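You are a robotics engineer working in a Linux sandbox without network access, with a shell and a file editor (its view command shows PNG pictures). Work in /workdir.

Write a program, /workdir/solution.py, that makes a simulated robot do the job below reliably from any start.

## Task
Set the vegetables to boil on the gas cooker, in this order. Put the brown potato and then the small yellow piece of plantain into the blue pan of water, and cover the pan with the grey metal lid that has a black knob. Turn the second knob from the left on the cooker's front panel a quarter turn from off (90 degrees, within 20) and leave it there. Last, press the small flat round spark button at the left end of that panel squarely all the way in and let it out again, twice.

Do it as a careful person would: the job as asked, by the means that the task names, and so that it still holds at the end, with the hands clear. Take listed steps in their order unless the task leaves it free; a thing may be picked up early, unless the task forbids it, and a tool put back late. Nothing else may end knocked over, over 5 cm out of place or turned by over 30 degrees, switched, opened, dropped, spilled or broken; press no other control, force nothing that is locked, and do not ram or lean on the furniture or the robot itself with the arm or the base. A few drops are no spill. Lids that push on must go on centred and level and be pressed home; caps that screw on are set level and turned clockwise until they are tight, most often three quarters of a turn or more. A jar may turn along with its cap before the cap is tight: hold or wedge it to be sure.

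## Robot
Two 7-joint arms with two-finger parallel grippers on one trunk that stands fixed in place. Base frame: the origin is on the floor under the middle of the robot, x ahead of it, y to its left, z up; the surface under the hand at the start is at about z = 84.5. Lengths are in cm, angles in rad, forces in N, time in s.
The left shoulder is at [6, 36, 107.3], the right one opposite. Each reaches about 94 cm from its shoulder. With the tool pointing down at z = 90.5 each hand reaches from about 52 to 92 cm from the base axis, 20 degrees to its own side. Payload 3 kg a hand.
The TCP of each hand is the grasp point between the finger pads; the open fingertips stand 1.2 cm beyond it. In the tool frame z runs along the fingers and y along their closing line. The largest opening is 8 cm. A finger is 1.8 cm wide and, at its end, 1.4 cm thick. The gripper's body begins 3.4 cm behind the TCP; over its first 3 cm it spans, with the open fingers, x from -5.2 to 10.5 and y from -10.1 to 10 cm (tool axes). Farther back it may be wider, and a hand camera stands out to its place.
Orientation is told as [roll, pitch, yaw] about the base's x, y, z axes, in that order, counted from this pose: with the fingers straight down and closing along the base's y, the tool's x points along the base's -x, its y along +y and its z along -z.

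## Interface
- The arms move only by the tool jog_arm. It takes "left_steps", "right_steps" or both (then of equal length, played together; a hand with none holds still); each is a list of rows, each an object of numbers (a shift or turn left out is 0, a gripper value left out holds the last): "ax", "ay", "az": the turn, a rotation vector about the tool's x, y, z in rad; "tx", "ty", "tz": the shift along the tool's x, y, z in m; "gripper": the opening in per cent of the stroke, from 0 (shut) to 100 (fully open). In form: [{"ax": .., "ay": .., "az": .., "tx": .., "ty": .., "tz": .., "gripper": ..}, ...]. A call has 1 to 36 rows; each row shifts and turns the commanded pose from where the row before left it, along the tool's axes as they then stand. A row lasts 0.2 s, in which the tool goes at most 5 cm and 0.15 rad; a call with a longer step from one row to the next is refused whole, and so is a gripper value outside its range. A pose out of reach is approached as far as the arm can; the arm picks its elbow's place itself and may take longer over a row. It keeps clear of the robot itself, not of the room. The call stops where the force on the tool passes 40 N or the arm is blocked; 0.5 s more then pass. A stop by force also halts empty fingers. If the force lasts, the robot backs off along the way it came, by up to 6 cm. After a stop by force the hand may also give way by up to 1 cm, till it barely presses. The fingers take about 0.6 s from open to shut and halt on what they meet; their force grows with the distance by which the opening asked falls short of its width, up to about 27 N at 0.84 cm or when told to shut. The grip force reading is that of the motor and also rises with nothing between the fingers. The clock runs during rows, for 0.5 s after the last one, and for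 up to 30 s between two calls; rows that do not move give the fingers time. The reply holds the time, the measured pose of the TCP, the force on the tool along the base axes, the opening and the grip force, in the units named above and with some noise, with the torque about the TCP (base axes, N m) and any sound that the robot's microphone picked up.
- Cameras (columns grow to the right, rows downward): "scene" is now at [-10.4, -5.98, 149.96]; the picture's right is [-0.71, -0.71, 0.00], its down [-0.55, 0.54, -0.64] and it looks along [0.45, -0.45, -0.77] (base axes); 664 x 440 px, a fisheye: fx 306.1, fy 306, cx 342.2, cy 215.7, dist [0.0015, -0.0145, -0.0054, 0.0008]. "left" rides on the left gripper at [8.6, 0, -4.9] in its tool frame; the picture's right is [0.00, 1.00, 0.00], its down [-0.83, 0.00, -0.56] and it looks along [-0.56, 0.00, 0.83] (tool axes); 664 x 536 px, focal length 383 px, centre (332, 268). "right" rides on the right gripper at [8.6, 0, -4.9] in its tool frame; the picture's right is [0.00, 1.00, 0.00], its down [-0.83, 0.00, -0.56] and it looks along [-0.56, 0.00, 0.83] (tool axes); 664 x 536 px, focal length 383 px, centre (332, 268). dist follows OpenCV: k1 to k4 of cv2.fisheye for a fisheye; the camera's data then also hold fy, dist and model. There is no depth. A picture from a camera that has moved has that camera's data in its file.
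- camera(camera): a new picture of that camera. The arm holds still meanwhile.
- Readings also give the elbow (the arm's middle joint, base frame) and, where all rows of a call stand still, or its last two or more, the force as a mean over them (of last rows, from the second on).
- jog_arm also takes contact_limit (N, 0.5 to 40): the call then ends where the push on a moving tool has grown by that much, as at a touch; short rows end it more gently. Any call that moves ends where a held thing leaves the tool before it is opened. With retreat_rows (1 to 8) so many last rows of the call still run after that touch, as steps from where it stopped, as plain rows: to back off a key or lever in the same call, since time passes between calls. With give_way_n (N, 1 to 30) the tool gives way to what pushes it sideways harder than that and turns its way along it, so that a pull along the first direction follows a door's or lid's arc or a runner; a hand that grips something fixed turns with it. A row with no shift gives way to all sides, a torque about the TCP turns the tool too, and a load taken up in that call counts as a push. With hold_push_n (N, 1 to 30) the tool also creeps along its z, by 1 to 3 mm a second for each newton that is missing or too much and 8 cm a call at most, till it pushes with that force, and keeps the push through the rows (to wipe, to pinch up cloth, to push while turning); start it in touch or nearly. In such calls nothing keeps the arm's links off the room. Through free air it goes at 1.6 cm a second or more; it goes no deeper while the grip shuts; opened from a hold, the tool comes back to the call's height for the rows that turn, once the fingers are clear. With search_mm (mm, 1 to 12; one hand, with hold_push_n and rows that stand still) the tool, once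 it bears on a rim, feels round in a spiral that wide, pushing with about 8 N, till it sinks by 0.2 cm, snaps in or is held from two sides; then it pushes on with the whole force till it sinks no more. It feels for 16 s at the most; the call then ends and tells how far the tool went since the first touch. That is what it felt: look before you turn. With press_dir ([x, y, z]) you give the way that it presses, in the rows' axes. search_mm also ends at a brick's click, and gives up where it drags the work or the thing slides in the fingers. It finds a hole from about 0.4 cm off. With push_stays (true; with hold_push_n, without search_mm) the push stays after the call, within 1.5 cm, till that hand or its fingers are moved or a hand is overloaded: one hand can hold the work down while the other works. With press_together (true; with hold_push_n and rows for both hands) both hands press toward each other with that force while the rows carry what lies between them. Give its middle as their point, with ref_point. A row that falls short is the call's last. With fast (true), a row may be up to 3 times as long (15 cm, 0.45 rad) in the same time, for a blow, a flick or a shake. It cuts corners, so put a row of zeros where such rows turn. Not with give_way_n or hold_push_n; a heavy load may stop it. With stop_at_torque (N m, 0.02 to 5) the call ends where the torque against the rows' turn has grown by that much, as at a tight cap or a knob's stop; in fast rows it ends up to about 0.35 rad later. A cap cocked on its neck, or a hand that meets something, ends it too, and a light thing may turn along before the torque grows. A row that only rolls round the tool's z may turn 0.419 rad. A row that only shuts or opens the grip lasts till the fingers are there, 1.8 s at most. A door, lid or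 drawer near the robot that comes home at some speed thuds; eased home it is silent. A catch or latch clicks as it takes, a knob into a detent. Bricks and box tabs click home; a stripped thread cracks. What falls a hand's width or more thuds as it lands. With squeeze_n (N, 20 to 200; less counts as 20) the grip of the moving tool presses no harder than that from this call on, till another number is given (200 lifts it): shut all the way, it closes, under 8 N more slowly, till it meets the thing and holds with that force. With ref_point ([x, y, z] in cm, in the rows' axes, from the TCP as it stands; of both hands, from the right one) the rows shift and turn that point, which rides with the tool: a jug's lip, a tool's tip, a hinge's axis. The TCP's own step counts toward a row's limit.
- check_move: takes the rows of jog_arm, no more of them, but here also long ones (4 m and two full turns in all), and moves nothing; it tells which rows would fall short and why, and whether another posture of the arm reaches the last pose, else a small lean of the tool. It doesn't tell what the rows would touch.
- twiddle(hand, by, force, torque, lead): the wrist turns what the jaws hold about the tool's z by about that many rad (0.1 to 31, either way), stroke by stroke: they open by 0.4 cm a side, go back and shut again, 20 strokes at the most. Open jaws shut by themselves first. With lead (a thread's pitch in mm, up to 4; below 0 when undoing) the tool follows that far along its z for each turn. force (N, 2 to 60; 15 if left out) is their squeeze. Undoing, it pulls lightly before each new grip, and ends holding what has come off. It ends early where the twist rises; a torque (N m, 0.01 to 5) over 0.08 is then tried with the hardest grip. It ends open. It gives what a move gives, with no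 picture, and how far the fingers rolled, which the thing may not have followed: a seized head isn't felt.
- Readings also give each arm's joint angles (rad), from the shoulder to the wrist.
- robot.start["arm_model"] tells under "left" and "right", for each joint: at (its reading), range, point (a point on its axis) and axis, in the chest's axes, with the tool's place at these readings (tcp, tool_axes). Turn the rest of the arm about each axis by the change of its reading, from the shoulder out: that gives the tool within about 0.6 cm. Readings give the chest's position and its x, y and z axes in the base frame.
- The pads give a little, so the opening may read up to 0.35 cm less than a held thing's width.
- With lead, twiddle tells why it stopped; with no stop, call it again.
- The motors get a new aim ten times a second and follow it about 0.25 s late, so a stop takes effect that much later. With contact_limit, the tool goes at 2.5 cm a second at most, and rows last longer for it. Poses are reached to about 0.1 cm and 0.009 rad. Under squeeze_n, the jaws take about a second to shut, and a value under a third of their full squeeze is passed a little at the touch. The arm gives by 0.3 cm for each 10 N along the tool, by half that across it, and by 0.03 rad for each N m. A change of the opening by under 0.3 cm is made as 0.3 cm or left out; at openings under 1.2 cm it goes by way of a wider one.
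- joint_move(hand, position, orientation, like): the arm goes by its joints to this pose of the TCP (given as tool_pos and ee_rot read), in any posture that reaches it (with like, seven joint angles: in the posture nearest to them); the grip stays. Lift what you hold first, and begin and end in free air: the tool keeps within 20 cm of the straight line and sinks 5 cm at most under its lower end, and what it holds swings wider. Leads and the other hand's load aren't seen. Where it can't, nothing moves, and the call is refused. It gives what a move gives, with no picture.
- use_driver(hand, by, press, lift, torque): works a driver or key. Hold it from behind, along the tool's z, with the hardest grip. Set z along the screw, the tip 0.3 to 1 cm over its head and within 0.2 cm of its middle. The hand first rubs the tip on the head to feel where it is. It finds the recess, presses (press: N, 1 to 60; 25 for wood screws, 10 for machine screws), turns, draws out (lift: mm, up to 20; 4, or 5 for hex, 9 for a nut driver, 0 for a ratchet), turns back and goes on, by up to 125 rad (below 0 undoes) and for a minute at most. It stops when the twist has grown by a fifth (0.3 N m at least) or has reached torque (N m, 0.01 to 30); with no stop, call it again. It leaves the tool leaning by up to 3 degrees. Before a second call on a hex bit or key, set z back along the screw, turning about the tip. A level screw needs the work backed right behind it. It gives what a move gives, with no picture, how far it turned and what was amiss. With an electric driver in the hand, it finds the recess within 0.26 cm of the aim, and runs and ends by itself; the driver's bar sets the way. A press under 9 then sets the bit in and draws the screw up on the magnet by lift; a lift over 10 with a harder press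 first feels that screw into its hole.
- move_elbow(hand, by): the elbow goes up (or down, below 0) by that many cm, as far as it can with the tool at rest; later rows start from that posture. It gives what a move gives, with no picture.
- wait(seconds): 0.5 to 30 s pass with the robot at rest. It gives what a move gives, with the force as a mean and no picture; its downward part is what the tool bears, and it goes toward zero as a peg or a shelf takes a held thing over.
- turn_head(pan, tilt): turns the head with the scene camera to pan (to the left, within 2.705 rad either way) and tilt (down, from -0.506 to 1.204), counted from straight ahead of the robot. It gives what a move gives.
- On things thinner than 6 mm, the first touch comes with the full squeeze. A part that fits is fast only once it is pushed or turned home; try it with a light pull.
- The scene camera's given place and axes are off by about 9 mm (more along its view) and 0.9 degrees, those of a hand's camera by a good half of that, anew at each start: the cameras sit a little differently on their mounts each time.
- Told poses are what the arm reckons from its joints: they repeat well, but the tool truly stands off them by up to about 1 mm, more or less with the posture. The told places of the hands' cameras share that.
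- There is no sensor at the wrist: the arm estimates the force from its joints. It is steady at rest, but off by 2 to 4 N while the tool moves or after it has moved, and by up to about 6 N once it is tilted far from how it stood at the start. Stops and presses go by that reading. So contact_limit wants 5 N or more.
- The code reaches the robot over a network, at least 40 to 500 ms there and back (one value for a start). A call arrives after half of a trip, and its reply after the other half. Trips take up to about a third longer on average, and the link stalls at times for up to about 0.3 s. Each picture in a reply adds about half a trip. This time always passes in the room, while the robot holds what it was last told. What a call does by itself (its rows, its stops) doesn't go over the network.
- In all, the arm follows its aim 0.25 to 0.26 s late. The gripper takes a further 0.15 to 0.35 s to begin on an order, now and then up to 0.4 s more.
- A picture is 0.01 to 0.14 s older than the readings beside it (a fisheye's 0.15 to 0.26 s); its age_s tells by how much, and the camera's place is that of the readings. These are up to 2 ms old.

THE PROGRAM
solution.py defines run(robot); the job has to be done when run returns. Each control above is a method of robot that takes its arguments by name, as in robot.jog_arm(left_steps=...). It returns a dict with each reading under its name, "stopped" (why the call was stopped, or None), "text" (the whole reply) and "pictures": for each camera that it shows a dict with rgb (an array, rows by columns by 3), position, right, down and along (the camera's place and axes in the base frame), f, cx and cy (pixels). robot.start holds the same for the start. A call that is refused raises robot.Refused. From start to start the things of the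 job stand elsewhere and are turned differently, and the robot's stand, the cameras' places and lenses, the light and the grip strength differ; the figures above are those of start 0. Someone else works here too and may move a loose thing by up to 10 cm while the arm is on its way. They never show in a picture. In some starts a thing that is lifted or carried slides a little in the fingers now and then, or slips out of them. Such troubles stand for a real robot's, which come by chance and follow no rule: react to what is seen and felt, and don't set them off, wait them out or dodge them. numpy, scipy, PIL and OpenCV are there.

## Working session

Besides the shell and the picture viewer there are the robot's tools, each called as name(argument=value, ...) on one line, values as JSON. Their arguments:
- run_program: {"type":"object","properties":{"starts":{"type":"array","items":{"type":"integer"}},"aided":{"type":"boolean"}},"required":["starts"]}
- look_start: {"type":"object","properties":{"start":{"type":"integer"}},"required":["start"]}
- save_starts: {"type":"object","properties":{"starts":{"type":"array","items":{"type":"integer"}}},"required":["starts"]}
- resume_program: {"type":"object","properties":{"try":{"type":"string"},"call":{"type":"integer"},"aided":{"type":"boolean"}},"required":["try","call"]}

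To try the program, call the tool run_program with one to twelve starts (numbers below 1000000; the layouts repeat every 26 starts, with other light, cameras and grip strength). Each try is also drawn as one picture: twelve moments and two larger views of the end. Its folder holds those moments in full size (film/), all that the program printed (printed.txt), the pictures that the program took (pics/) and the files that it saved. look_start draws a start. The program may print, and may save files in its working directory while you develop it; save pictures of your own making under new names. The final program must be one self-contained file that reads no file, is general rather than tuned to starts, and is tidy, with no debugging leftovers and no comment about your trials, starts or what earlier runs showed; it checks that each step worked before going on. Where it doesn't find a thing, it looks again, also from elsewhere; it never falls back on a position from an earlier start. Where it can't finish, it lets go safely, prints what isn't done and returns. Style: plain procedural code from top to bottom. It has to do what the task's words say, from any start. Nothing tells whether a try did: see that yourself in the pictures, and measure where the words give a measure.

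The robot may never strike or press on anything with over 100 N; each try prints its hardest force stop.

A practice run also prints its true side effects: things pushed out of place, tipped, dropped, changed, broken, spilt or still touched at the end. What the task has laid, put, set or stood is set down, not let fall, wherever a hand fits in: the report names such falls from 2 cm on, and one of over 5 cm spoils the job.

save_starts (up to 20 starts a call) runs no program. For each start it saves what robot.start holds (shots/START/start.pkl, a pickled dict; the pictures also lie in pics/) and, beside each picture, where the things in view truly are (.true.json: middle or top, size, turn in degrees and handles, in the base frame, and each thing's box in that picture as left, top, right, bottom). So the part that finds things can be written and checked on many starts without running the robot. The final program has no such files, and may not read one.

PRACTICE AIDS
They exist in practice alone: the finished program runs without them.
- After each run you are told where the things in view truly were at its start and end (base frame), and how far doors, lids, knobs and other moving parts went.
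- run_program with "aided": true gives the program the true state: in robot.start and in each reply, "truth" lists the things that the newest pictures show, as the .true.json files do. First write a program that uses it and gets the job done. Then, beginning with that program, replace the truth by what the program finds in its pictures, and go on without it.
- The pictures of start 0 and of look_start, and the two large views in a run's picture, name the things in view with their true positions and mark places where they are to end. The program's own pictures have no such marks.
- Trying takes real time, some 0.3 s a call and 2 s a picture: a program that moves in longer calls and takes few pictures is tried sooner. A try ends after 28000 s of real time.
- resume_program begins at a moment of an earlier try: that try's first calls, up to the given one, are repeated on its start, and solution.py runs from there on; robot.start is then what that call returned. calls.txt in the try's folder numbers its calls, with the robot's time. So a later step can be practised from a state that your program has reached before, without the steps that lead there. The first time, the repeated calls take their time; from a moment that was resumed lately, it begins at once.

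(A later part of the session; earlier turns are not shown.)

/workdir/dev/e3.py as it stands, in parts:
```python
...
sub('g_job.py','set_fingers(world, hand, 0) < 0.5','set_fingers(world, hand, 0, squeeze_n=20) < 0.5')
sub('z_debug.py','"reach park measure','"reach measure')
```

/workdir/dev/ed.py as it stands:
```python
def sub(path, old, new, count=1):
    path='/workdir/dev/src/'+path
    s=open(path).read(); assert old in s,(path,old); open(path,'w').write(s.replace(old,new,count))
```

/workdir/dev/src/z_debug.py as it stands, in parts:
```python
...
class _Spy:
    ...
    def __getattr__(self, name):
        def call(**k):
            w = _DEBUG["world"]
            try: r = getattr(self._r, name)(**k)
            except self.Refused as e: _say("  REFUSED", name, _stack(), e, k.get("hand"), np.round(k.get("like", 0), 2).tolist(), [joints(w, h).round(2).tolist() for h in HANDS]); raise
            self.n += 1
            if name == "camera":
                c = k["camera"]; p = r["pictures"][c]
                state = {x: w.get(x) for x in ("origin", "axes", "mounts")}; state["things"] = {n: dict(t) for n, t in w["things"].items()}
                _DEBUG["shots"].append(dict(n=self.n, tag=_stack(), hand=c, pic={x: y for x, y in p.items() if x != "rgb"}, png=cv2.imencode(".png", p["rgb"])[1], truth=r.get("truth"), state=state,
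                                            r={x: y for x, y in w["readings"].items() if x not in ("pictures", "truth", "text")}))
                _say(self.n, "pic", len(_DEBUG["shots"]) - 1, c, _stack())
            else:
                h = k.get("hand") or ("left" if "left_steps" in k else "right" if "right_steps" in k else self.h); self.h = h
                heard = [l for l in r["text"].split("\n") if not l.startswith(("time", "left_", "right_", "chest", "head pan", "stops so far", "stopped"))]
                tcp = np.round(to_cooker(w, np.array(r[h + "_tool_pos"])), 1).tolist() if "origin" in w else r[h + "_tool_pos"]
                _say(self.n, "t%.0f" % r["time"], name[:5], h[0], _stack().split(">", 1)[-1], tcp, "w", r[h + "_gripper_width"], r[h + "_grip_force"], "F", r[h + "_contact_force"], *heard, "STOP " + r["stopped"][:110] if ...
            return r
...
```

View /workdir/view/a.png

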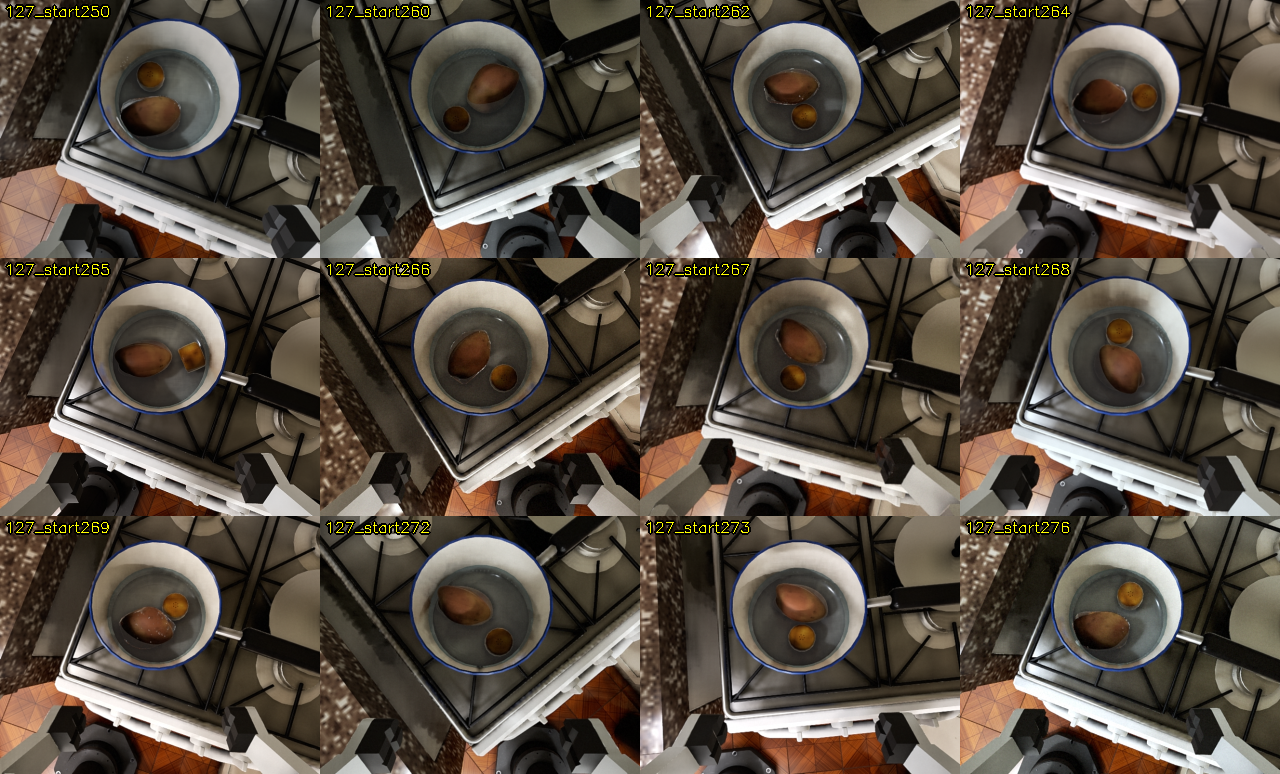

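run_program(starts=[290,316,298,294,308,296,287,303])

```text
start 290: the program ran to its end; ended at 304 s after 196 calls; force stops 0; side effects: none; picture: runs/130_start290/film.png
truly, at the start (base frame, cm): potato middle [88.2, 18.0, 91.0], turned 127.0 degrees; milk pan middle [72.0, -24.4, 91.9], turned -90.0 degrees; fried plantain piece middle [67.0, 14.1, 89.9], turned -70.0 degrees; pot lid middle [79.5, -41.0, 89.9], turned -90.0 degrees; front left ring knob middle [53.5, -23.7, 79.8], turned to 0.0 degrees (shut 0.0, open 150.0); spark button middle [54.3, -8.4, 79.6], slid to -0.0 (shut 0.0, open 0.3)
truly, at the end (base frame, cm): milk pan middle [72.0, -24.4, 91.9], turned -90.0 degrees; pot lid middle [72.1, -17.3, 98.4], turned -90.0 degrees; front left ring knob middle [53.5, -23.7, 79.8], turned to 89.8 degrees (shut 0.0, open 150.0); spark button middle [54.3, -8.4, 79.6], slid to -0.0 (shut 0.0, open 0.3)
truly, parts that move: front left ring knob turns from 0 (shut) to 150 (open) degrees: 0 at the start, 0 to 89.8 on the way, 89.8 at the end; spark button slides from 0 (shut) to 3 (open) mm: -0 at the start, -0 to 3 on the way, -0 at the end; front right ring knob turns from 0 (shut) to 150 (open) degrees: 0 at the start, 0 to 0 on the way, 0 at the end; back left ring knob turns from 0 (shut) to 150 (open) degrees: 0 at the start, 0 to 0 on the way, 0 at the end; back right ring knob turns from 0 (shut) to 150 (open) degrees: 0 at the start, 0 to 0 on the way, 0 at the end; oven knob turns from 0 (shut) to 190 (open) degrees: 0 at the start, 0 to 0 on the way, 0 at the end; hot tap turns from 0 (shut) to 120 (open) degrees: 0 at the start, 0 to 0 on the way, 0 at the end; oven door turns from 0 (shut) to 88 (open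) degrees: -0 at the start, -0 to -0 on the way, -0 at the end
All steps are done.

start 316: the program ran to its end; ended at 324 s after 193 calls; force stops 0; side effects: none; picture: runs/130_start316/film.png
truly, at the start (base frame, cm): potato middle [88.2, 18.0, 91.0], turned 127.0 degrees; milk pan middle [72.0, -24.4, 91.9], turned -90.0 degrees; fried plantain piece middle [67.0, 14.1, 89.9], turned -70.0 degrees; pot lid middle [79.5, -41.0, 89.9], turned -90.0 degrees; front left ring knob middle [53.5, -23.7, 79.8], turned to 0.0 degrees (shut 0.0, open 150.0); spark button middle [54.3, -8.4, 79.6], slid to -0.0 (shut 0.0, open 0.3); front right ring knob middle [53.5, -31.7, 79.8], turned to 0.0 degrees (shut 0.0, open 150.0); back right ring knob middle [53.5, -39.7, 79.8], turned to 0.0 degrees (shut 0.0, open 150.0); burner cap middle [72.0, -41.0, 86.3], turned -90.0 degrees; oven knob middle [53.5, -48.2, 79.8], turned to 0.0 degrees (shut 0.0, open 190.0); back left ring knob middle [53.5, -15.7, 79.8], turned to 0.0 degrees (shut 0.0, open 150.0)
truly, at the end (base frame, cm): milk pan middle [72.0, -24.4, 91.9], turned -90.0 degrees; pot lid middle [72.1, -17.4, 98.4], turned -91.0 degrees; front left ring knob middle [53.5, -23.7, 79.8], turned to 90.4 degrees (shut 0.0, open 150.0); spark button middle [54.3, -8.4, 79.6], slid to -0.0 (shut 0.0, open 0.3)
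truly, parts that move: front left ring knob turns from 0 (shut) to 150 (open) degrees: 0 at the start, 0 to 90.4 on the way, 90.4 at the end; spark button slides from 0 (shut) to 3 (open) mm: -0 at the start, -0 to 3 on the way, -0 at the end; front right ring knob turns from 0 (shut) to 150 (open) degrees: 0 at the start, 0 to 0 on the way, 0 at the end; back right ring knob turns from 0 (shut) to 150 (open) degrees: 0 at the start, 0 to 0 on the way, 0 at the end; oven knob turns from 0 (shut) to 190 (open) degrees: 0 at the start, 0 to 0 on the way, 0 at the end; back left ring knob turns from 0 (shut) to 150 (open) degrees: 0 at the start, 0 to 0 on the way, 0 at the end; hot tap turns from 0 (shut) to 120 (open) degrees: 0 at the start, 0 to 0 on the way, 0 at the end; oven door turns from 0 (shut) to 88 (open) degrees: -0 at the start, -0 to -0 on the way, -0 at the end
All steps are done.

start 298: the program ran to its end; ended at 279 s after 174 calls; force stops 0; side effects: none; picture: runs/130_start298/film.png
truly, at the start (base frame, cm): potato middle [56.8, 17.8, 91.2], turned 0.0 degrees; milk pan middle [72.0, -24.4, 91.9], turned -90.0 degrees; fried plantain piece middle [90.3, 17.0, 89.9], turned 174.0 degrees; pot lid middle [79.5, -41.0, 89.9], turned -90.0 degrees; front left ring knob middle [53.5, -23.7, 79.8], turned to 0.0 degrees (shut 0.0, open 150.0); spark button middle [54.3, -8.4, 79.6], slid to -0.0 (shut 0.0, open 0.3); front right ring knob middle [53.5, -31.7, 79.8], turned to 0.0 degrees (shut 0.0, open 150.0); back right ring knob middle [53.5, -39.7, 79.8], turned to 0.0 degrees (shut 0.0, open 150.0); back left ring knob middle [53.5, -15.7, 79.8], turned to 0.0 degrees (shut 0.0, open 150.0)
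truly, at the end (base frame, cm): milk pan middle [72.1, -24.3, 91.9], turned -90.0 degrees; pot lid middle [72.2, -17.2, 98.4], turned -91.0 degrees; front left ring knob middle [53.5, -23.7, 79.8], turned to 90.2 degrees (shut 0.0, open 150.0); spark button middle [54.3, -8.4, 79.6], slid to -0.0 (shut 0.0, open 0.3)
truly, parts that move: front left ring knob turns from 0 (shut) to 150 (open) degrees: 0 at the start, 0 to 90.2 on the way, 90.2 at the end; spark button slides from 0 (shut) to 3 (open) mm: -0 at the start, -0 to 3 on the way, -0 at the end; front right ring knob turns from 0 (shut) to 150 (open) degrees: 0 at the start, 0 to 0 on the way, 0 at the end; back right ring knob turns from 0 (shut) to 150 (open) degrees: 0 at the start, 0 to 0 on the way, 0 at the end; back left ring knob turns from 0 (shut) to 150 (open) degrees: 0 at the start, 0 to 0 on the way, 0 at the end; oven knob turns from 0 (shut) to 190 (open) degrees: 0 at the start, 0 to 0 on the way, 0 at the end; oven door turns from 0 (shut) to 88 (open) degrees: -0 at the start, -0 to -0 on the way, -0 at the end; hot tap turns from 0 (shut) to 120 (open) degrees: 0 at the start, 0 to 0 on the way, 0 at the end
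All steps are done.

start 294: the program ran to its end; ended at 387 s after 259 calls; force stops 0; side effects: none; picture: runs/130_start294/film.png
truly, at the start (base frame, cm): potato middle [90.7, 31.8, 91.2], turned 135.0 degrees; milk pan middle [72.0, -4.4, 91.9], turned -90.0 degrees; fried plantain piece middle [69.5, 29.2, 89.9], turned 126.0 degrees; pot lid middle [79.5, -21.0, 89.9], turned -90.0 degrees; front left ring knob middle [53.5, -3.7, 79.8], turned to 0.0 degrees (shut 0.0, open 150.0); spark button middle [54.3, 11.6, 79.6], slid to -0.0 (shut 0.0, open 0.3); burner cap middle [72.0, -21.0, 86.3], turned -90.0 degrees; back right ring knob middle [53.5, -19.7, 79.8], turned to 0.0 degrees (shut 0.0, open 150.0); front right ring knob middle [53.5, -11.7, 79.8], turned to 0.0 degrees (shut 0.0, open 150.0); pan support middle [83.5, -21.0, 86.1], turned -90.0 degrees; oven knob middle [53.5, -28.2, 79.8], turned to 0.0 degrees (shut 0.0, open 190.0); pan support middle [83.5, 2.6, 86.1], turned -90.0 degrees; back left ring knob middle [53.5, 4.3, 79.8], turned to 0.0 degrees (shut 0.0, open 150.0)
truly, at the end (base frame, cm): milk pan middle [72.0, -4.4, 91.9], turned -90.0 degrees; pot lid middle [72.2, 2.7, 98.4], turned -90.0 degrees; front left ring knob middle [53.5, -3.7, 79.8], turned to 89.3 degrees (shut 0.0, open 150.0); spark button middle [54.3, 11.6, 79.6], slid to -0.0 (shut 0.0, open 0.3); oven knob middle [53.5, -28.2, 79.8], turned to 0.0 degrees (shut 0.0, open 190.0); back right ring knob middle [53.5, -19.7, 79.8], turned to 0.0 degrees (shut 0.0, open 150.0)
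truly, parts that move: front left ring knob turns from 0 (shut) to 150 (open) degrees: 0 at the start, 0 to 89.3 on the way, 89.3 at the end; spark button slides from 0 (shut) to 3 (open) mm: -0 at the start, -0 to 3 on the way, -0 at the end; back right ring knob turns from 0 (shut) to 150 (open) degrees: 0 at the start, 0 to 0 on the way, 0 at the end; front right ring knob turns from 0 (shut) to 150 (open) degrees: 0 at the start, 0 to 0 on the way, 0 at the end; oven knob turns from 0 (shut) to 190 (open) degrees: 0 at the start, 0 to 0 on the way, 0 at the end; back left ring knob turns from 0 (shut) to 150 (open) degrees: 0 at the start, 0 to 0 on the way, 0 at the end; sink cupboard right door turns from 0 (shut) to 105 (open) degrees: 0 at the start, 0 to 0 on the way, 0 at the end; tap spout turns from -50 (shut) to 50 (open) degrees: -42 at the start, -42 to -42 on the way, -42 at the end
All steps are done.

start 308: the program ran to its end; ended at 438 s after 233 calls; force stops 0; side effects: none; picture: runs/130_start308/film.png
truly, at the start (base frame, cm): potato middle [89.3, 34.6, 91.2], turned 108.0 degrees; milk pan middle [72.0, -4.4, 91.9], turned -90.0 degrees; fried plantain piece middle [69.1, 28.1, 89.9], turned 139.0 degrees; pot lid middle [79.5, -21.0, 89.9], turned -90.0 degrees; front left ring knob middle [53.5, -3.7, 79.8], turned to 0.0 degrees (shut 0.0, open 150.0); spark button middle [54.3, 11.6, 79.6], slid to -0.0 (shut 0.0, open 0.3); burner cap middle [72.0, -21.0, 86.3], turned -90.0 degrees; front right ring knob middle [53.5, -11.7, 79.8], turned to 0.0 degrees (shut 0.0, open 150.0)
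truly, at the end (base frame, cm): milk pan middle [72.0, -4.4, 91.9], turned -90.0 degrees; pot lid middle [72.0, 2.7, 98.4], turned -90.0 degrees; front left ring knob middle [53.5, -3.7, 79.8], turned to 89.6 degrees (shut 0.0, open 150.0); spark button middle [54.3, 11.6, 79.6], slid to -0.0 (shut 0.0, open 0.3); oven knob middle [53.5, -28.2, 79.8], turned to 0.0 degrees (shut 0.0, open 190.0); back right ring knob middle [53.5, -19.7, 79.8], turned to 0.0 degrees (shut 0.0, open 150.0)
truly, parts that move: front left ring knob turns from 0 (shut) to 150 (open) degrees: 0 at the start, 0 to 89.6 on the way, 89.6 at the end; spark button slides from 0 (shut) to 3 (open) mm: -0 at the start, -0 to 3 on the way, -0 at the end; front right ring knob turns from 0 (shut) to 150 (open) degrees: 0 at the start, 0 to 0 on the way, 0 at the end; back left ring knob turns from 0 (shut) to 150 (open) degrees: 0 at the start, 0 to 0 on the way, 0 at the end; back right ring knob turns from 0 (shut) to 150 (open) degrees: 0 at the start, 0 to 0 on the way, 0 at the end; oven knob turns from 0 (shut) to 190 (open) degrees: 0 at the start, 0 to 0 on the way, 0 at the end; oven door turns from 0 (shut) to 88 (open) degrees: -0 at the start, -0 to -0 on the way, -0 at the end; sink cupboard right door turns from 0 (shut) to 105 (open) degrees: 0 at the start, 0 to 0 on the way, 0 at the end
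All steps are done.

start 296: the program ran to its end; ended at 263 s after 160 calls; force stops 0; side effects: none; picture: runs/130_start296/film.png
truly, at the start (base frame, cm): potato middle [61.5, -20.0, 91.2], turned 50.0 degrees; milk pan middle [47.8, -54.0, 91.9], turned -135.0 degrees; fried plantain piece middle [82.7, -39.9, 89.9], turned -54.0 degrees; pot lid middle [41.4, -71.1, 89.9], turned -135.0 degrees; front left ring knob middle [35.2, -40.4, 79.8], turned to 0.0 degrees (shut 0.0, open 150.0); spark button middle [46.6, -30.2, 79.6], slid to -0.0 (shut 0.0, open 0.3); burner cap middle [36.1, -65.8, 86.3], turned -135.0 degrees; pan support middle [60.9, -57.2, 86.1], turned -135.0 degrees; front right ring knob middle [29.5, -46.1, 79.8], turned to 0.0 degrees (shut 0.0, open 150.0); pan support middle [44.2, -73.9, 86.1], turned -135.0 degrees; back left ring knob middle [40.9, -34.8, 79.8], turned to 0.0 degrees (shut 0.0, open 150.0)
truly, at the end (base frame, cm): milk pan middle [47.8, -54.0, 91.9], turned -135.0 degrees; pot lid middle [52.8, -49.1, 98.4], turned -135.0 degrees; front left ring knob middle [35.2, -40.4, 79.8], turned to 89.9 degrees (shut 0.0, open 150.0); spark button middle [46.6, -30.2, 79.6], slid to -0.0 (shut 0.0, open 0.3); oven knob middle [17.9, -57.7, 79.8], turned to 0.0 degrees (shut 0.0, open 190.0); back right ring knob middle [23.9, -51.7, 79.8], turned to 0.0 degrees (shut 0.0, open 150.0); burner cap middle [36.1, -65.8, 86.3], turned -135.0 degrees; front right ring knob middle [29.5, -46.1, 79.8], turned to 0.0 degrees (shut 0.0, open 150.0); pan support middle [44.2, -73.9, 86.1], turned -135.0 degrees
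truly, parts that move: front left ring knob turns from 0 (shut) to 150 (open) degrees: 0 at the start, 0 to 89.9 on the way, 89.9 at the end; spark button slides from 0 (shut) to 3 (open) mm: -0 at the start, -0 to 3 on the way, -0 at the end; front right ring knob turns from 0 (shut) to 150 (open) degrees: 0 at the start, 0 to 0 on the way, 0 at the end; back left ring knob turns from 0 (shut) to 150 (open) degrees: 0 at the start, 0 to 0 on the way, 0 at the end; back right ring knob turns from 0 (shut) to 150 (open) degrees: 0 at the start, 0 to 0 on the way, 0 at the end; oven door turns from 0 (shut) to 88 (open) degrees: -0 at the start, -0 to -0 on the way, -0 at the end; oven knob turns from 0 (shut) to 190 (open) degrees: 0 at the start, 0 to 0 on the way, 0 at the end
All steps are done.

start 287: the program ran to its end; ended at 322 s after 173 calls; force stops 0; side effects: none; picture: runs/130_start287/film.png
truly, at the start (base frame, cm): potato middle [75.8, -67.0, 91.2], turned 143.0 degrees; milk pan middle [40.7, -82.3, 91.9], turned -135.0 degrees; fried plantain piece middle [69.7, -61.5, 89.9], turned 71.0 degrees; pot lid middle [34.3, -99.3, 89.9], turned -135.0 degrees; front left ring knob middle [28.1, -68.7, 79.8], turned to 0.0 degrees (shut 0.0, open 150.0); spark button middle [39.6, -58.5, 79.6], slid to -0.0 (shut 0.0, open 0.3); back left ring knob middle [33.8, -63.0, 79.8], turned to 0.0 degrees (shut 0.0, open 150.0)
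truly, at the end (base frame, cm): milk pan middle [41.1, -82.3, 91.9], turned -135.0 degrees
truly, parts that move: front left ring knob turns from 0 (shut) to 150 (open) degrees: 0 at the start, 0 to 89.4 on the way, 89.4 at the end; spark button slides from 0 (shut) to 3 (open) mm: -0 at the start, -0 to 3 on the way, -0 at the end; back left ring knob turns from 0 (shut) to 150 (open) degrees: 0 at the start, 0 to 0 on the way, 0 at the end; front right ring knob turns from 0 (shut) to 150 (open) degrees: 0 at the start, 0 to 0 on the way, 0 at the end; back right ring knob turns from 0 (shut) to 150 (open) degrees: 0 at the start, 0 to 0 on the way, 0 at the end; oven knob turns from 0 (shut) to 190 (open) degrees: 0 at the start, 0 to 0 on the way, 0 at the end; oven door turns from 0 (shut) to 88 (open) degrees: -0 at the start, -0 to -0 on the way, -0 at the end
All steps are done.

start 303: the program ran to its end; ended at 320 s after 197 calls; force stops 0; side effects: none; picture: runs/130_start303/film.png
truly, at the start (base frame, cm): potato middle [83.0, 17.3, 91.2], turned 9.0 degrees; milk pan middle [72.0, -14.4, 91.9], turned -90.0 degrees; fried plantain piece middle [59.9, 31.1, 89.9], turned 101.0 degrees; pot lid middle [79.5, -31.0, 89.9], turned -90.0 degrees; front left ring knob middle [53.5, -13.7, 79.8], turned to 0.0 degrees (shut 0.0, open 150.0); spark button middle [54.3, 1.6, 79.6], slid to -0.0 (shut 0.0, open 0.3); front right ring knob middle [53.5, -21.7, 79.8], turned to 0.0 degrees (shut 0.0, open 150.0); burner cap middle [72.0, -31.0, 86.3], turned -90.0 degrees; back right ring knob middle [53.5, -29.7, 79.8], turned to 0.0 degrees (shut 0.0, open 150.0); back left ring knob middle [53.5, -5.7, 79.8], turned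 to 0.0 degrees (shut 0.0, open 150.0)
truly, at the end (base frame, cm): potato middle [68.4, -7.9, 90.4], turned -49.0 degrees; milk pan middle [72.0, -14.4, 91.9], turned -89.0 degrees; fried plantain piece middle [72.6, -4.5, 89.4], turned 83.0 degrees; pot lid middle [71.9, -7.3, 98.4], turned -91.0 degrees; front left ring knob middle [53.5, -13.7, 79.8], turned to 90.0 degrees (shut 0.0, open 150.0)
truly, parts that move: front left ring knob turns from 0 (shut) to 150 (open) degrees: 0 at the start, 0 to 90 on the way, 90 at the end; spark button slides from 0 (shut) to 3 (open) mm: -0 at the start, -0 to 3 on the way, -0 at the end; front right ring knob turns from 0 (shut) to 150 (open) degrees: 0 at the start, 0 to 0 on the way, 0 at the end; back right ring knob turns from 0 (shut) to 150 (open) degrees: 0 at the start, 0 to 0 on the way, 0 at the end; back left ring knob turns from 0 (shut) to 150 (open) degrees: 0 at the start, 0 to 0 on the way, 0 at the end; oven knob turns from 0 (shut) to 190 (open) degrees: 0 at the start, 0 to 0 on the way, 0 at the end; oven door turns from 0 (shut) to 88 (open) degrees: -0 at the start, -0 to -0 on the way, -0 at the end; hot tap turns from 0 (shut) to 120 (open) degrees: 0 at the start, 0 to 0 on the way, 0 at the end
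All steps are done.
```

```bash
cd /workdir/runs; cat ../dev/ev.sh; for d in 130_*; do echo "== $d takes $(grep -c 'take>.*set_fingers' $d/log.txt) clicks $(grep -c 'press_once.*click' $d/log.txt)"; grep -v "^   =" $d/log.txt | grep -v " pic " | sed 's/.*F \[[^]]*\]//' | sed 's/[0-9.]\+/N/g' | sort | uniq -c | sort -rn | cut -c1-200; done; grep -n "leant\|REFUSED\|-> False\|reach -> None\|carry>release\|put_back" 130_*/log.txt | cut -c1-220
```

```text
#!/bin/bash
# unusual events of a run
for d in /workdir/runs/$1_start*; do L=$d/log.txt; echo "== $(basename $d) joint $(grep -c ' joint ' $L) pics $(grep -c ' pic ' $L) measures $(grep -c '= measure' $L) takes $(grep -c 'take>set_fingers.*w [0-9.]* 2\|close_gently \[' $L) $(tail -1 $d/printed.txt | cut -c1-80)"; grep "STOP\|REFUSED\|thud\|reach -> None\|measure.* -> None\|sight.* -> None\|read_panel -> None\|-> False\|search>" $L | grep -v "move_lid>carry>jog.*as much as was asked\| joint .*search>" | sed 's/the commanded pose is now.*//; s/stopped in //' | cut -c1-${2:-210} | head -${3:-12}; done
== 130_start287 takes 6 clicks 2
     84  right joints allow a turn about the tool's z of: [N, -N] 
     48  
      3  right joints allow a turn about the tool's z of: [N, -N] heard: click 
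      1  right joints allow a turn about the tool's z of: [N, -N] STOP stopped in row N (right hand): the force on the tool changed by as much as was asked; the commanded pose now 
== 130_start290 takes 6 clicks 2
     80  
     40  left joints allow a turn about the tool's z of: [N, -N] 
     38  right joints allow a turn about the tool's z of: [N, -N] 
      3  left joints allow a turn about the tool's z of: [N, -N] heard: click 
      1  right joints allow a turn about the tool's z of: [N, -N] STOP stopped in row N (right hand): the force on the tool changed by as much as was asked; the commanded pose now 
== 130_start294 takes 8 clicks 2
    107  left joints allow a turn about the tool's z of: [N, -N] 
     66  
     14  right joints allow a turn about the tool's z of: [N, -N] 
      7  left joints allow a turn about the tool's z of: [N, -N] STOP stopped in row N (left hand): the force on the tool changed by as much as was asked; the commanded pose now l
      3  left joints allow a turn about the tool's z of: [N, -N] heard: click 
      1  right joints allow a turn about the tool's z of: [N, -N] STOP stopped in row N (right hand): the force on the tool changed by as much as was asked; the commanded pose now 
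== 130_start296 takes 6 clicks 2
     58  right joints allow a turn about the tool's z of: [N, -N] 
     45  
     19  left joints allow a turn about the tool's z of: [N, -N] 
      3  left joints allow a turn about the tool's z of: [N, -N] heard: click 
      1  right joints allow a turn about the tool's z of: [N, -N] STOP stopped in row N (right hand): the force on the tool changed by as much as was asked; the commanded pose now 
== 130_start298 takes 6 clicks 2
     54  
     42  left joints allow a turn about the tool's z of: [N, -N] 
     40  right joints allow a turn about the tool's z of: [N, -N] 
      3  left joints allow a turn about the tool's z of: [N, -N] heard: click 
      1  right joints allow a turn about the tool's z of: [N, -N] STOP stopped in row N (right hand): the force on the tool changed by as much as was asked; the commanded pose now l
== 130_start303 takes 6 clicks 2
     75  
     50  right joints allow a turn about the tool's z of: [N, -N] 
     33  left joints allow a turn about the tool's z of: [N, -N] 
      3  right joints allow a turn about the tool's z of: [N, -N] heard: click 
      1  right joints allow a turn about the tool's z of: [N, -N] STOP stopped in row N (right hand): the force on the tool changed by as much as was asked; the commanded pose now 
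== 130_start308 takes 11 clicks 2
    104  left joints allow a turn about the tool's z of: [N, -N] 
     49  
     17  right joints allow a turn about the tool's z of: [N, -N] 
      3  left joints allow a turn about the tool's z of: [N, -N] heard: click 
      3  left joints allow a turn about the tool's z of: [N, -N] STOP stopped in row N (left hand): the force on the tool changed by as much as was asked; the commanded pose now l
      1  right joints allow a turn about the tool's z of: [N, -N] STOP stopped in row N (right hand): the force on the tool changed by as much as was asked; the commanded pose now 
== 130_start316 takes 6 clicks 2
     74  
     44  left joints allow a turn about the tool's z of: [N, -N] 
     35  right joints allow a turn about the tool's z of: [N, -N] 
      3  left joints allow a turn about the tool's z of: [N, -N] heard: click 
      1  right joints allow a turn about the tool's z of: [N, -N] STOP stopped in row N (right hand): the force on the tool changed by as much as was asked; the commanded pose now 
130_start294/log.txt:207:112 t164 jog_a l lower_into_pan>put_back>reach>jog [16.3, 33.0, 95.2] w 3.28 6.9 F [-1.6, -2.4, -3.4] left joints allow a turn about the tool's z of: [1.92, -4.189] 
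130_start294/log.txt:209:113 t167 jog_a l lower_into_pan>put_back>carry>jog [16.4, 33.2, 91.9] w 3.26 6.9 F [-0.9, -1.4, -1.0] left joints allow a turn about the tool's z of: [1.92, -4.189] STOP stopped in row 11 (left h
130_start294/log.txt:210:114 pic 31 left put_in_pan>lower_into_pan>put_back>carry>holds>plantain_in_hand>snap
130_start294/log.txt:212:115 t168 jog_a l lower_into_pan>put_back>release>set_fingers [16.4, 33.2, 91.9] w 4.67 0.0 F [-0.9, -1.4, -0.7] left joints allow a turn about the tool's z of: [1.92, -4.189] 
130_start294/log.txt:213:116 t170 jog_a l lower_into_pan>put_back>release>jog [16.5, 33.1, 100.1] w 4.67 0.1 F [-1.8, -1.0, 1.0] left joints allow a turn about the tool's z of: [1.92, -4.189] 
130_start294/log.txt:214:117 t171 jog_a l lower_into_pan>put_back>release>set_fingers [16.5, 33.1, 100.1] w 7.97 0.0 F [-1.7, -0.5, 1.2] left joints allow a turn about the tool's z of: [1.92, -4.189] 
130_start308/log.txt:128:   = still_there left plantain -> False cpu 0.1
130_start308/log.txt:199:109 t198 jog_a l lower_into_pan>put_back>reach>jog [23.7, 33.5, 95.1] w 3.34 8.6 F [0.2, 0.0, 0.2] left joints allow a turn about the tool's z of: [1.92, -4.189] 
130_start308/log.txt:201:110 t201 jog_a l lower_into_pan>put_back>carry>jog [23.8, 33.7, 91.3] w 3.34 8.6 F [0.5, 1.6, 3.3] left joints allow a turn about the tool's z of: [1.92, -4.189] 
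130_start308/log.txt:202:111 pic 30 left put_in_pan>lower_into_pan>put_back>carry>holds>plantain_in_hand>snap
130_start308/log.txt:204:112 t203 jog_a l lower_into_pan>put_back>release>set_fingers [23.8, 33.7, 91.2] w 4.75 0.1 F [0.3, 0.7, 2.4] left joints allow a turn about the tool's z of: [1.92, -4.189] 
130_start308/log.txt:205:113 t205 jog_a l lower_into_pan>put_back>release>jog [23.7, 33.6, 100.2] w 4.75 0.0 F [0.7, 0.5, -0.5] left joints allow a turn about the tool's z of: [1.92, -4.014] 
130_start308/log.txt:206:114 t207 jog_a l lower_into_pan>put_back>release>set_fingers [23.7, 33.6, 100.2] w 8.0 0.1 F [0.7, 0.7, -0.1] left joints allow a turn about the tool's z of: [1.92, -4.014] 
```

```bash
cd /workdir/dev; python - <<'E'
from ed import sub
sub('z_debug.py','''"stops so far", "stopped"))]''','''"stops so far", "stopped", "left joints allow", "right joints allow"))]''')
E
cd ../runs; for n in 294 308; do echo == $n; sed 's/[a-z]* joints allow a turn about the tool.s z of: \[[^]]*\]//; s/the force on the tool changed by.*//' 130_start$n/log.txt | grep -n "lower_into_pan\|view_pan\|pan_rim -> \[\|glimpse potato\|reach ->" | grep -v " joint " | awk -F: '$1>85' | cut -c1-190 | head -75; done
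```

```text
== 294
88:   = glimpse potato -> [37.49, 36.26, 91.2] cpu 0.0
94:   = glimpse potato -> [38.08, 36.37, 91.2] cpu 0.0
98:   = reach -> {'hand': 'left', 'firm': np.True_, 'cost': 1.19, 'total': 2.68} cpu 0.2
100:   = glimpse potato -> [38.48, 35.98, 90.94] cpu 0.0
106:   = glimpse potato -> [38.83, 35.59, 90.94] cpu 0.0
115:   = reach -> {'hand': 'left', 'cost': 0.0, 'total': 0.96} cpu 0.2
116:59 pic 14 left put_in_pan>lower_into_pan>snap
117:   = pan_rim -> [18.82, 6.45, 96.1] cpu 0.0
118:60 t92 jog_a l lower_into_pan>jog [18.9, 4.4, 99.5] w 5.64 41.2 F [-2.4, -2.1, -0.7]  
119:61 t96 jog_a l lower_into_pan>jog [18.9, 4.4, 92.9] w 5.64 41.4 F [-2.4, -1.9, -1.3]  
120:62 t97 jog_a l lower_into_pan>release>set_fingers [18.9, 4.4, 92.9] w 6.65 0.0 F [-2.5, -1.1, -0.5]  
121:63 t99 jog_a l lower_into_pan>release>jog [18.9, 4.4, 102.5] w 6.65 0.1 F [0.2, -0.6, -0.7]  
122:64 t100 jog_a l lower_into_pan>release>set_fingers [18.9, 4.4, 102.6] w 7.96 0.0 F [-0.7, -0.1, -0.8]  
126:   = reach -> {'hand': 'left', 'cost': 0.0, 'total': 1.04} cpu 0.2
127:68 t107 jog_a l view_pan>look_round>jog [15.3, 9.7, 106.8] w 7.96 0.0 F [-1.1, -3.6, -1.1]  
128:69 pic 15 left put_in_pan>view_pan>look_round>snap
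129:70 t108 jog_a l view_pan>look_round>jog [18.0, 1.6, 106.8] w 7.96 0.0 F [-0.6, -0.3, 0.7]  
130:71 pic 16 left put_in_pan>view_pan>look_round>snap
131:72 t110 jog_a l view_pan>look_round>jog [9.8, 3.4, 105.9] w 7.96 0.1 F [-0.7, -3.0, -1.7]  
132:73 pic 17 left put_in_pan>view_pan>look_round>snap
133:   = pan_rim -> [18.96, 6.36, 96.1] cpu 0.0
134:   = pan_rim -> [18.95, 6.35, 96.1] cpu 0.0
135:   = pan_rim -> [18.95, 6.4, 96.1] cpu 0.0
137:   = glimpse potato -> [18.91, 6.24, 91.2] cpu 0.1
138:   = glimpse potato -> [18.57, 5.56, 91.2] cpu 0.1
139:   = glimpse potato -> [18.95, 6.61, 91.2] cpu 0.1
142:   = reach -> {'hand': 'left', 'cost': 0.0, 'total': 0.78} cpu 0.1
160:   = reach -> {'hand': 'left', 'firm': True, 'cost': 5.32, 'total': 6.27} cpu 0.1
180:94 t140 jog_a l lower_into_pan>reach>jog [18.1, 3.6, 102.5] w 3.21 4.0 F [-2.3, -1.2, -1.6]  
181:   = reach -> {'hand': 'left', 'cost': 5.32, 'total': 6.3} cpu 0.1
182:95 pic 25 left put_in_pan>lower_into_pan>carry>holds>plantain_in_hand>snap
184:96 pic 26 left put_in_pan>lower_into_pan>snap
185:   = pan_rim -> [18.9, 6.41, 96.1] cpu 0.0
186:97 t142 jog_a l lower_into_pan>jog [17.9, 3.6, 99.6] w 3.21 4.4 F [0.2, -1.3, 0.0]  
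187:98 t145 jog_a l lower_into_pan>jog [17.9, 3.5, 96.2] w 3.23 4.7 F [-1.8, -2.0, -0.7]  STOP stopped in row 11 (left hand): 
188:99 t146 jog_a l lower_into_pan>jog [17.8, 3.7, 102.6] w 3.23 5.3 F [-1.4, -1.8, -0.8]  
189:100 t147 jog_a l lower_into_pan>reach>jog [19.0, 3.4, 102.7] w 3.23 5.1 F [-3.1, -1.5, -0.4]  
190:   = reach -> {'hand': 'left', 'cost': 5.28, 'total': 6.07} cpu 0.0
191:101 pic 27 left put_in_pan>lower_into_pan>carry>holds>plantain_in_hand>snap
193:102 pic 28 left put_in_pan>lower_into_pan>snap
194:   = pan_rim -> [18.87, 6.43, 96.1] cpu 0.0
195:103 t149 jog_a l lower_into_pan>jog [18.9, 3.3, 99.6] w 3.23 5.1 F [-2.3, -0.1, -1.3]  
196:104 t152 jog_a l lower_into_pan>jog [19.0, 3.3, 96.1] w 3.25 5.4 F [-1.7, -2.7, -0.3]  STOP stopped in row 12 (left hand): 
197:105 t153 jog_a l lower_into_pan>jog [18.9, 3.4, 102.6] w 3.25 5.8 F [-0.3, -0.5, -1.2]  
198:106 t154 jog_a l lower_into_pan>reach>jog [19.0, 3.4, 102.6] w 3.25 6.3 F [-1.9, -1.3, -0.3]  
199:   = reach -> {'hand': 'left', 'cost': 5.28, 'total': 5.94} cpu 0.0
200:107 pic 29 left put_in_pan>lower_into_pan>carry>holds>plantain_in_hand>snap
202:108 pic 30 left put_in_pan>lower_into_pan>snap
203:   = pan_rim -> [18.87, 6.44, 96.1] cpu 0.0
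204:109 t155 jog_a l lower_into_pan>jog [18.9, 3.3, 99.6] w 3.25 5.2 F [-2.4, -1.4, -0.1]  
205:110 t158 jog_a l lower_into_pan>jog [18.9, 3.2, 95.8] w 3.26 6.4 F [-2.0, -0.9, 0.0]  STOP stopped in row 13 (left hand): 
206:111 t160 jog_a l lower_into_pan>jog [18.9, 3.4, 102.6] w 3.28 6.6 F [-2.6, -1.6, -2.0]  
207:112 t164 jog_a l lower_into_pan>put_back>reach>jog [16.3, 33.0, 95.2] w 3.28 6.9 F [-1.6, -2.4, -3.4]  
208:   = reach -> {'hand': 'left', 'cost': 0, 'total': 2.36} cpu 0.1
209:113 t167 jog_a l lower_into_pan>put_back>carry>jog [16.4, 33.2, 91.9] w 3.26 6.9 F [-0.9, -1.4, -1.0]  STOP stopped in row 11 (left hand): 
210:114 pic 31 left put_in_pan>lower_into_pan>put_back>carry>holds>plantain_in_hand>snap
212:115 t168 jog_a l lower_into_pan>put_back>release>set_fingers [16.4, 33.2, 91.9] w 4.67 0.0 F [-0.9, -1.4, -0.7]  
213:116 t170 jog_a l lower_into_pan>put_back>release>jog [16.5, 33.1, 100.1] w 4.67 0.1 F [-1.8, -1.0, 1.0]  
214:117 t171 jog_a l lower_into_pan>put_back>release>set_fingers [16.5, 33.1, 100.1] w 7.97 0.0 F [-1.7, -0.5, 1.2]  
218:   = reach -> {'hand': 'left', 'cost': 0.0, 'total': 0.76} cpu 0.2
219:121 t178 jog_a l view_pan>look_round>jog [15.4, 9.8, 106.7] w 7.97 0.0 F [0.4, -1.6, 0.1]  
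220:122 pic 32 left put_in_pan>view_pan>look_round>snap
221:123 t180 jog_a l view_pan>look_round>jog [18.1, 1.5, 106.9] w 7.97 0.1 F [-2.1, -0.8, -0.3]  
222:124 pic 33 left put_in_pan>view_pan>look_round>snap
223:125 t181 jog_a l view_pan>look_round>jog [9.8, 3.4, 105.9] w 7.97 0.0 F [-1.0, -2.6, -0.2]  
224:126 pic 34 left put_in_pan>view_pan>look_round>snap
225:   = pan_rim -> [18.96, 6.35, 96.1] cpu 0.0
226:   = pan_rim -> [18.94, 6.4, 96.1] cpu 0.0
227:   = pan_rim -> [18.95, 6.41, 96.1] cpu 0.0
233:   = reach -> {'hand': 'left', 'cost': 0.0, 'total': 0.75} cpu 0.2
251:   = reach -> {'hand': 'left', 'firm': True, 'cost': 5.36, 'total': 6.54} cpu 0.2
277:   = reach -> {'hand': 'left', 'cost': 5.36, 'total': 7.16} cpu 2.0
278:155 pic 42 left put_in_pan>lower_into_pan>carry>holds>plantain_in_hand>snap
280:156 pic 43 left put_in_pan>lower_into_pan>snap
281:   = pan_rim -> [18.92, 6.42, 96.1] cpu 0.0
== 308
86:50 pic 9 left put_in_pan>view_pan>look_round>snap
87:51 t103 jog_a l view_pan>look_round>jog [17.9, 1.6, 106.8] w 8.0 0.1 F [-0.4, 0.8, 2.1]  
88:52 pic 10 left put_in_pan>view_pan>look_round>snap
89:53 t105 jog_a l view_pan>look_round>jog [9.7, 3.4, 105.9] w 8.0 0.0 F [-0.1, 0.9, 1.3]  
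90:54 pic 11 left put_in_pan>view_pan>look_round>snap
91:   = pan_rim -> [18.7, 6.23, 96.1] cpu 0.0
92:   = pan_rim -> [18.65, 6.37, 96.1] cpu 0.0
93:   = pan_rim -> [18.75, 6.34, 96.1] cpu 0.0
95:   = glimpse potato -> [17.97, 6.3, 91.2] cpu 0.1
96:   = glimpse potato -> [19.16, 6.49, 91.2] cpu 0.1
97:   = glimpse potato -> [18.84, 6.71, 91.2] cpu 0.1
100:   = reach -> {'hand': 'left', 'cost': 0.0, 'total': 0.78} cpu 0.1
118:   = reach -> {'hand': 'left', 'firm': True, 'cost': 4.74, 'total': 5.69} cpu 0.1
134:   = reach -> {'hand': 'left', 'cost': 0.0, 'total': 0.37} cpu 0.1
152:   = reach -> {'hand': 'left', 'firm': True, 'cost': 4.74, 'total': 5.57} cpu 0.1
172:91 t166 jog_a l lower_into_pan>reach>jog [17.7, 3.6, 102.6] w 3.34 9.1 F [-0.1, 1.3, 0.2]  
173:   = reach -> {'hand': 'left', 'cost': 4.74, 'total': 5.58} cpu 0.1
174:92 pic 24 left put_in_pan>lower_into_pan>carry>holds>plantain_in_hand>snap
176:93 pic 25 left put_in_pan>lower_into_pan>snap
177:   = pan_rim -> [18.63, 6.24, 96.1] cpu 0.0
178:94 t169 jog_a l lower_into_pan>jog [17.7, 3.4, 99.6] w 3.34 8.6 F [0.5, 0.4, 0.2]  
179:95 t173 jog_a l lower_into_pan>jog [17.7, 3.4, 95.3] w 3.34 8.8 F [0.7, 0.4, 0.6]  STOP stopped in row 13 (left hand): 
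180:96 t175 jog_a l lower_into_pan>jog [17.7, 3.6, 102.6] w 3.34 8.4 F [-0.4, 1.0, -0.4]  
181:97 t176 jog_a l lower_into_pan>reach>jog [17.6, 3.4, 102.6] w 3.34 8.7 F [0.4, 1.0, 0.5]  
182:   = reach -> {'hand': 'left', 'cost': 4.74, 'total': 5.41} cpu 0.1
183:98 pic 26 left put_in_pan>lower_into_pan>carry>holds>plantain_in_hand>snap
185:99 pic 27 left put_in_pan>lower_into_pan>snap
186:   = pan_rim -> [18.63, 6.24, 96.1] cpu 0.0
187:100 t179 jog_a l lower_into_pan>jog [17.7, 3.5, 99.6] w 3.34 9.0 F [0.7, 0.5, 0.8]  
188:101 t183 jog_a l lower_into_pan>jog [17.7, 3.4, 95.3] w 3.34 8.4 F [0.4, 1.0, -0.3]  STOP stopped in row 13 (left hand): 
189:102 t184 jog_a l lower_into_pan>jog [17.7, 3.6, 102.5] w 3.34 9.1 F [0.5, 1.6, -0.1]  
190:103 t185 jog_a l lower_into_pan>reach>jog [17.7, 3.5, 102.7] w 3.34 8.8 F [-0.4, 0.3, 1.3]  
191:   = reach -> {'hand': 'left', 'cost': 4.74, 'total': 5.41} cpu 0.1
192:104 pic 28 left put_in_pan>lower_into_pan>carry>holds>plantain_in_hand>snap
194:105 pic 29 left put_in_pan>lower_into_pan>snap
195:   = pan_rim -> [18.62, 6.27, 96.1] cpu 0.0
196:106 t188 jog_a l lower_into_pan>jog [17.6, 3.5, 99.6] w 3.34 8.5 F [-0.8, 0.8, 0.6]  
197:107 t192 jog_a l lower_into_pan>jog [17.7, 3.4, 95.2] w 3.34 8.9 F [-0.5, 0.8, 0.7]  STOP stopped in row 13 (left hand): 
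198:108 t194 jog_a l lower_into_pan>jog [17.7, 3.6, 102.6] w 3.34 8.7 F [0.5, 1.2, 0.8]  
199:109 t198 jog_a l lower_into_pan>put_back>reach>jog [23.7, 33.5, 95.1] w 3.34 8.6 F [0.2, 0.0, 0.2]  
200:   = reach -> {'hand': 'left', 'cost': 0, 'total': 1.92} cpu 0.1
201:110 t201 jog_a l lower_into_pan>put_back>carry>jog [23.8, 33.7, 91.3] w 3.34 8.6 F [0.5, 1.6, 3.3]  
202:111 pic 30 left put_in_pan>lower_into_pan>put_back>carry>holds>plantain_in_hand>snap
204:112 t203 jog_a l lower_into_pan>put_back>release>set_fingers [23.8, 33.7, 91.2] w 4.75 0.1 F [0.3, 0.7, 2.4]  
205:113 t205 jog_a l lower_into_pan>put_back>release>jog [23.7, 33.6, 100.2] w 4.75 0.0 F [0.7, 0.5, -0.5]  
206:114 t207 jog_a l lower_into_pan>put_back>release>set_fingers [23.7, 33.6, 100.2] w 8.0 0.1 F [0.7, 0.7, -0.1]  
207:115 t210 jog_a l view_pan>look_round>reach_view>reach>jog [15.0, 9.7, 106.8] w 8.0 0.0 F [-0.1, 1.3, 2.1]  
208:   = reach -> {'hand': 'left', 'cost': 0.0, 'total': 0.82} cpu 0.1
209:116 t211 jog_a l view_pan>look_round>jog [15.2, 9.7, 106.7] w 8.0 0.1 F [0.7, 1.4, 0.3]  
210:117 pic 31 left put_in_pan>view_pan>look_round>snap
211:118 t214 jog_a l view_pan>look_round>jog [17.8, 1.5, 106.9] w 8.0 0.1 F [0.3, 1.0, 0.9]  
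212:119 pic 32 left put_in_pan>view_pan>look_round>snap
213:120 t216 jog_a l view_pan>look_round>jog [9.5, 3.4, 105.8] w 8.0 0.1 F [1.7, 0.6, 0.3]  
214:121 pic 33 left put_in_pan>view_pan>look_round>snap
215:   = pan_rim -> [18.71, 6.24, 96.1] cpu 0.0
216:   = pan_rim -> [18.66, 6.34, 96.1] cpu 0.0
217:   = pan_rim -> [18.71, 6.3, 96.1] cpu 0.0
220:   = reach -> {'hand': 'left', 'cost': 0.0, 'total': 0.37} cpu 0.1
238:   = reach -> {'hand': 'left', 'firm': True, 'cost': 4.68, 'total': 5.51} cpu 0.1
258:141 t252 jog_a l lower_into_pan>reach>jog [17.5, 3.5, 102.5] w 3.34 8.9 F [-0.1, 2.1, 0.7]  
259:   = reach -> {'hand': 'left', 'cost': 4.68, 'total': 5.52} cpu 0.1
260:142 pic 41 left put_in_pan>lower_into_pan>carry>holds>plantain_in_hand>snap
262:143 pic 42 left put_in_pan>lower_into_pan>snap
263:   = pan_rim -> [18.62, 6.22, 96.1] cpu 0.0
264:144 t255 jog_a l lower_into_pan>jog [17.7, 3.5, 99.6] w 3.34 8.3 F [-0.3, 0.6, 0.5]  
265:145 t259 jog_a l lower_into_pan>jog [17.6, 3.5, 93.0] w 3.34 8.2 F [0.7, 1.4, 1.5]  
266:146 t261 jog_a l lower_into_pan>release>set_fingers [17.6, 3.5, 93.0] w 4.74 0.1 F [0.5, 1.3, 1.5]  
267:147 t263 jog_a l lower_into_pan>release>jog [17.6, 3.4, 102.6] w 4.74 0.0 F [-0.4, 0.8, 0.7]  
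268:148 t265 jog_a l lower_into_pan>release>set_fingers [17.6, 3.5, 102.6] w 8.0 0.1 F [-0.5, 0.6, 1.1]  
269:149 t268 jog_a l view_pan>look_round>reach_view>reach>jog [15.1, 9.6, 106.8] w 8.0 0.0 F [0.5, 1.3, 1.1]  
270:   = reach -> {'hand': 'left', 'cost': 0.0, 'total': 0.89} cpu 0.1
271:150 t269 jog_a l view_pan>look_round>jog [15.2, 9.7, 106.8] w 8.0 0.0 F [0.3, 1.0, 1.8]  
272:151 pic 43 left put_in_pan>view_pan>look_round>snap
273:152 t271 jog_a l view_pan>look_round>jog [17.9, 1.5, 106.8] w 8.0 0.0 F [0.1, 0.9, 1.6]  
274:153 pic 44 left put_in_pan>view_pan>look_round>snap
```

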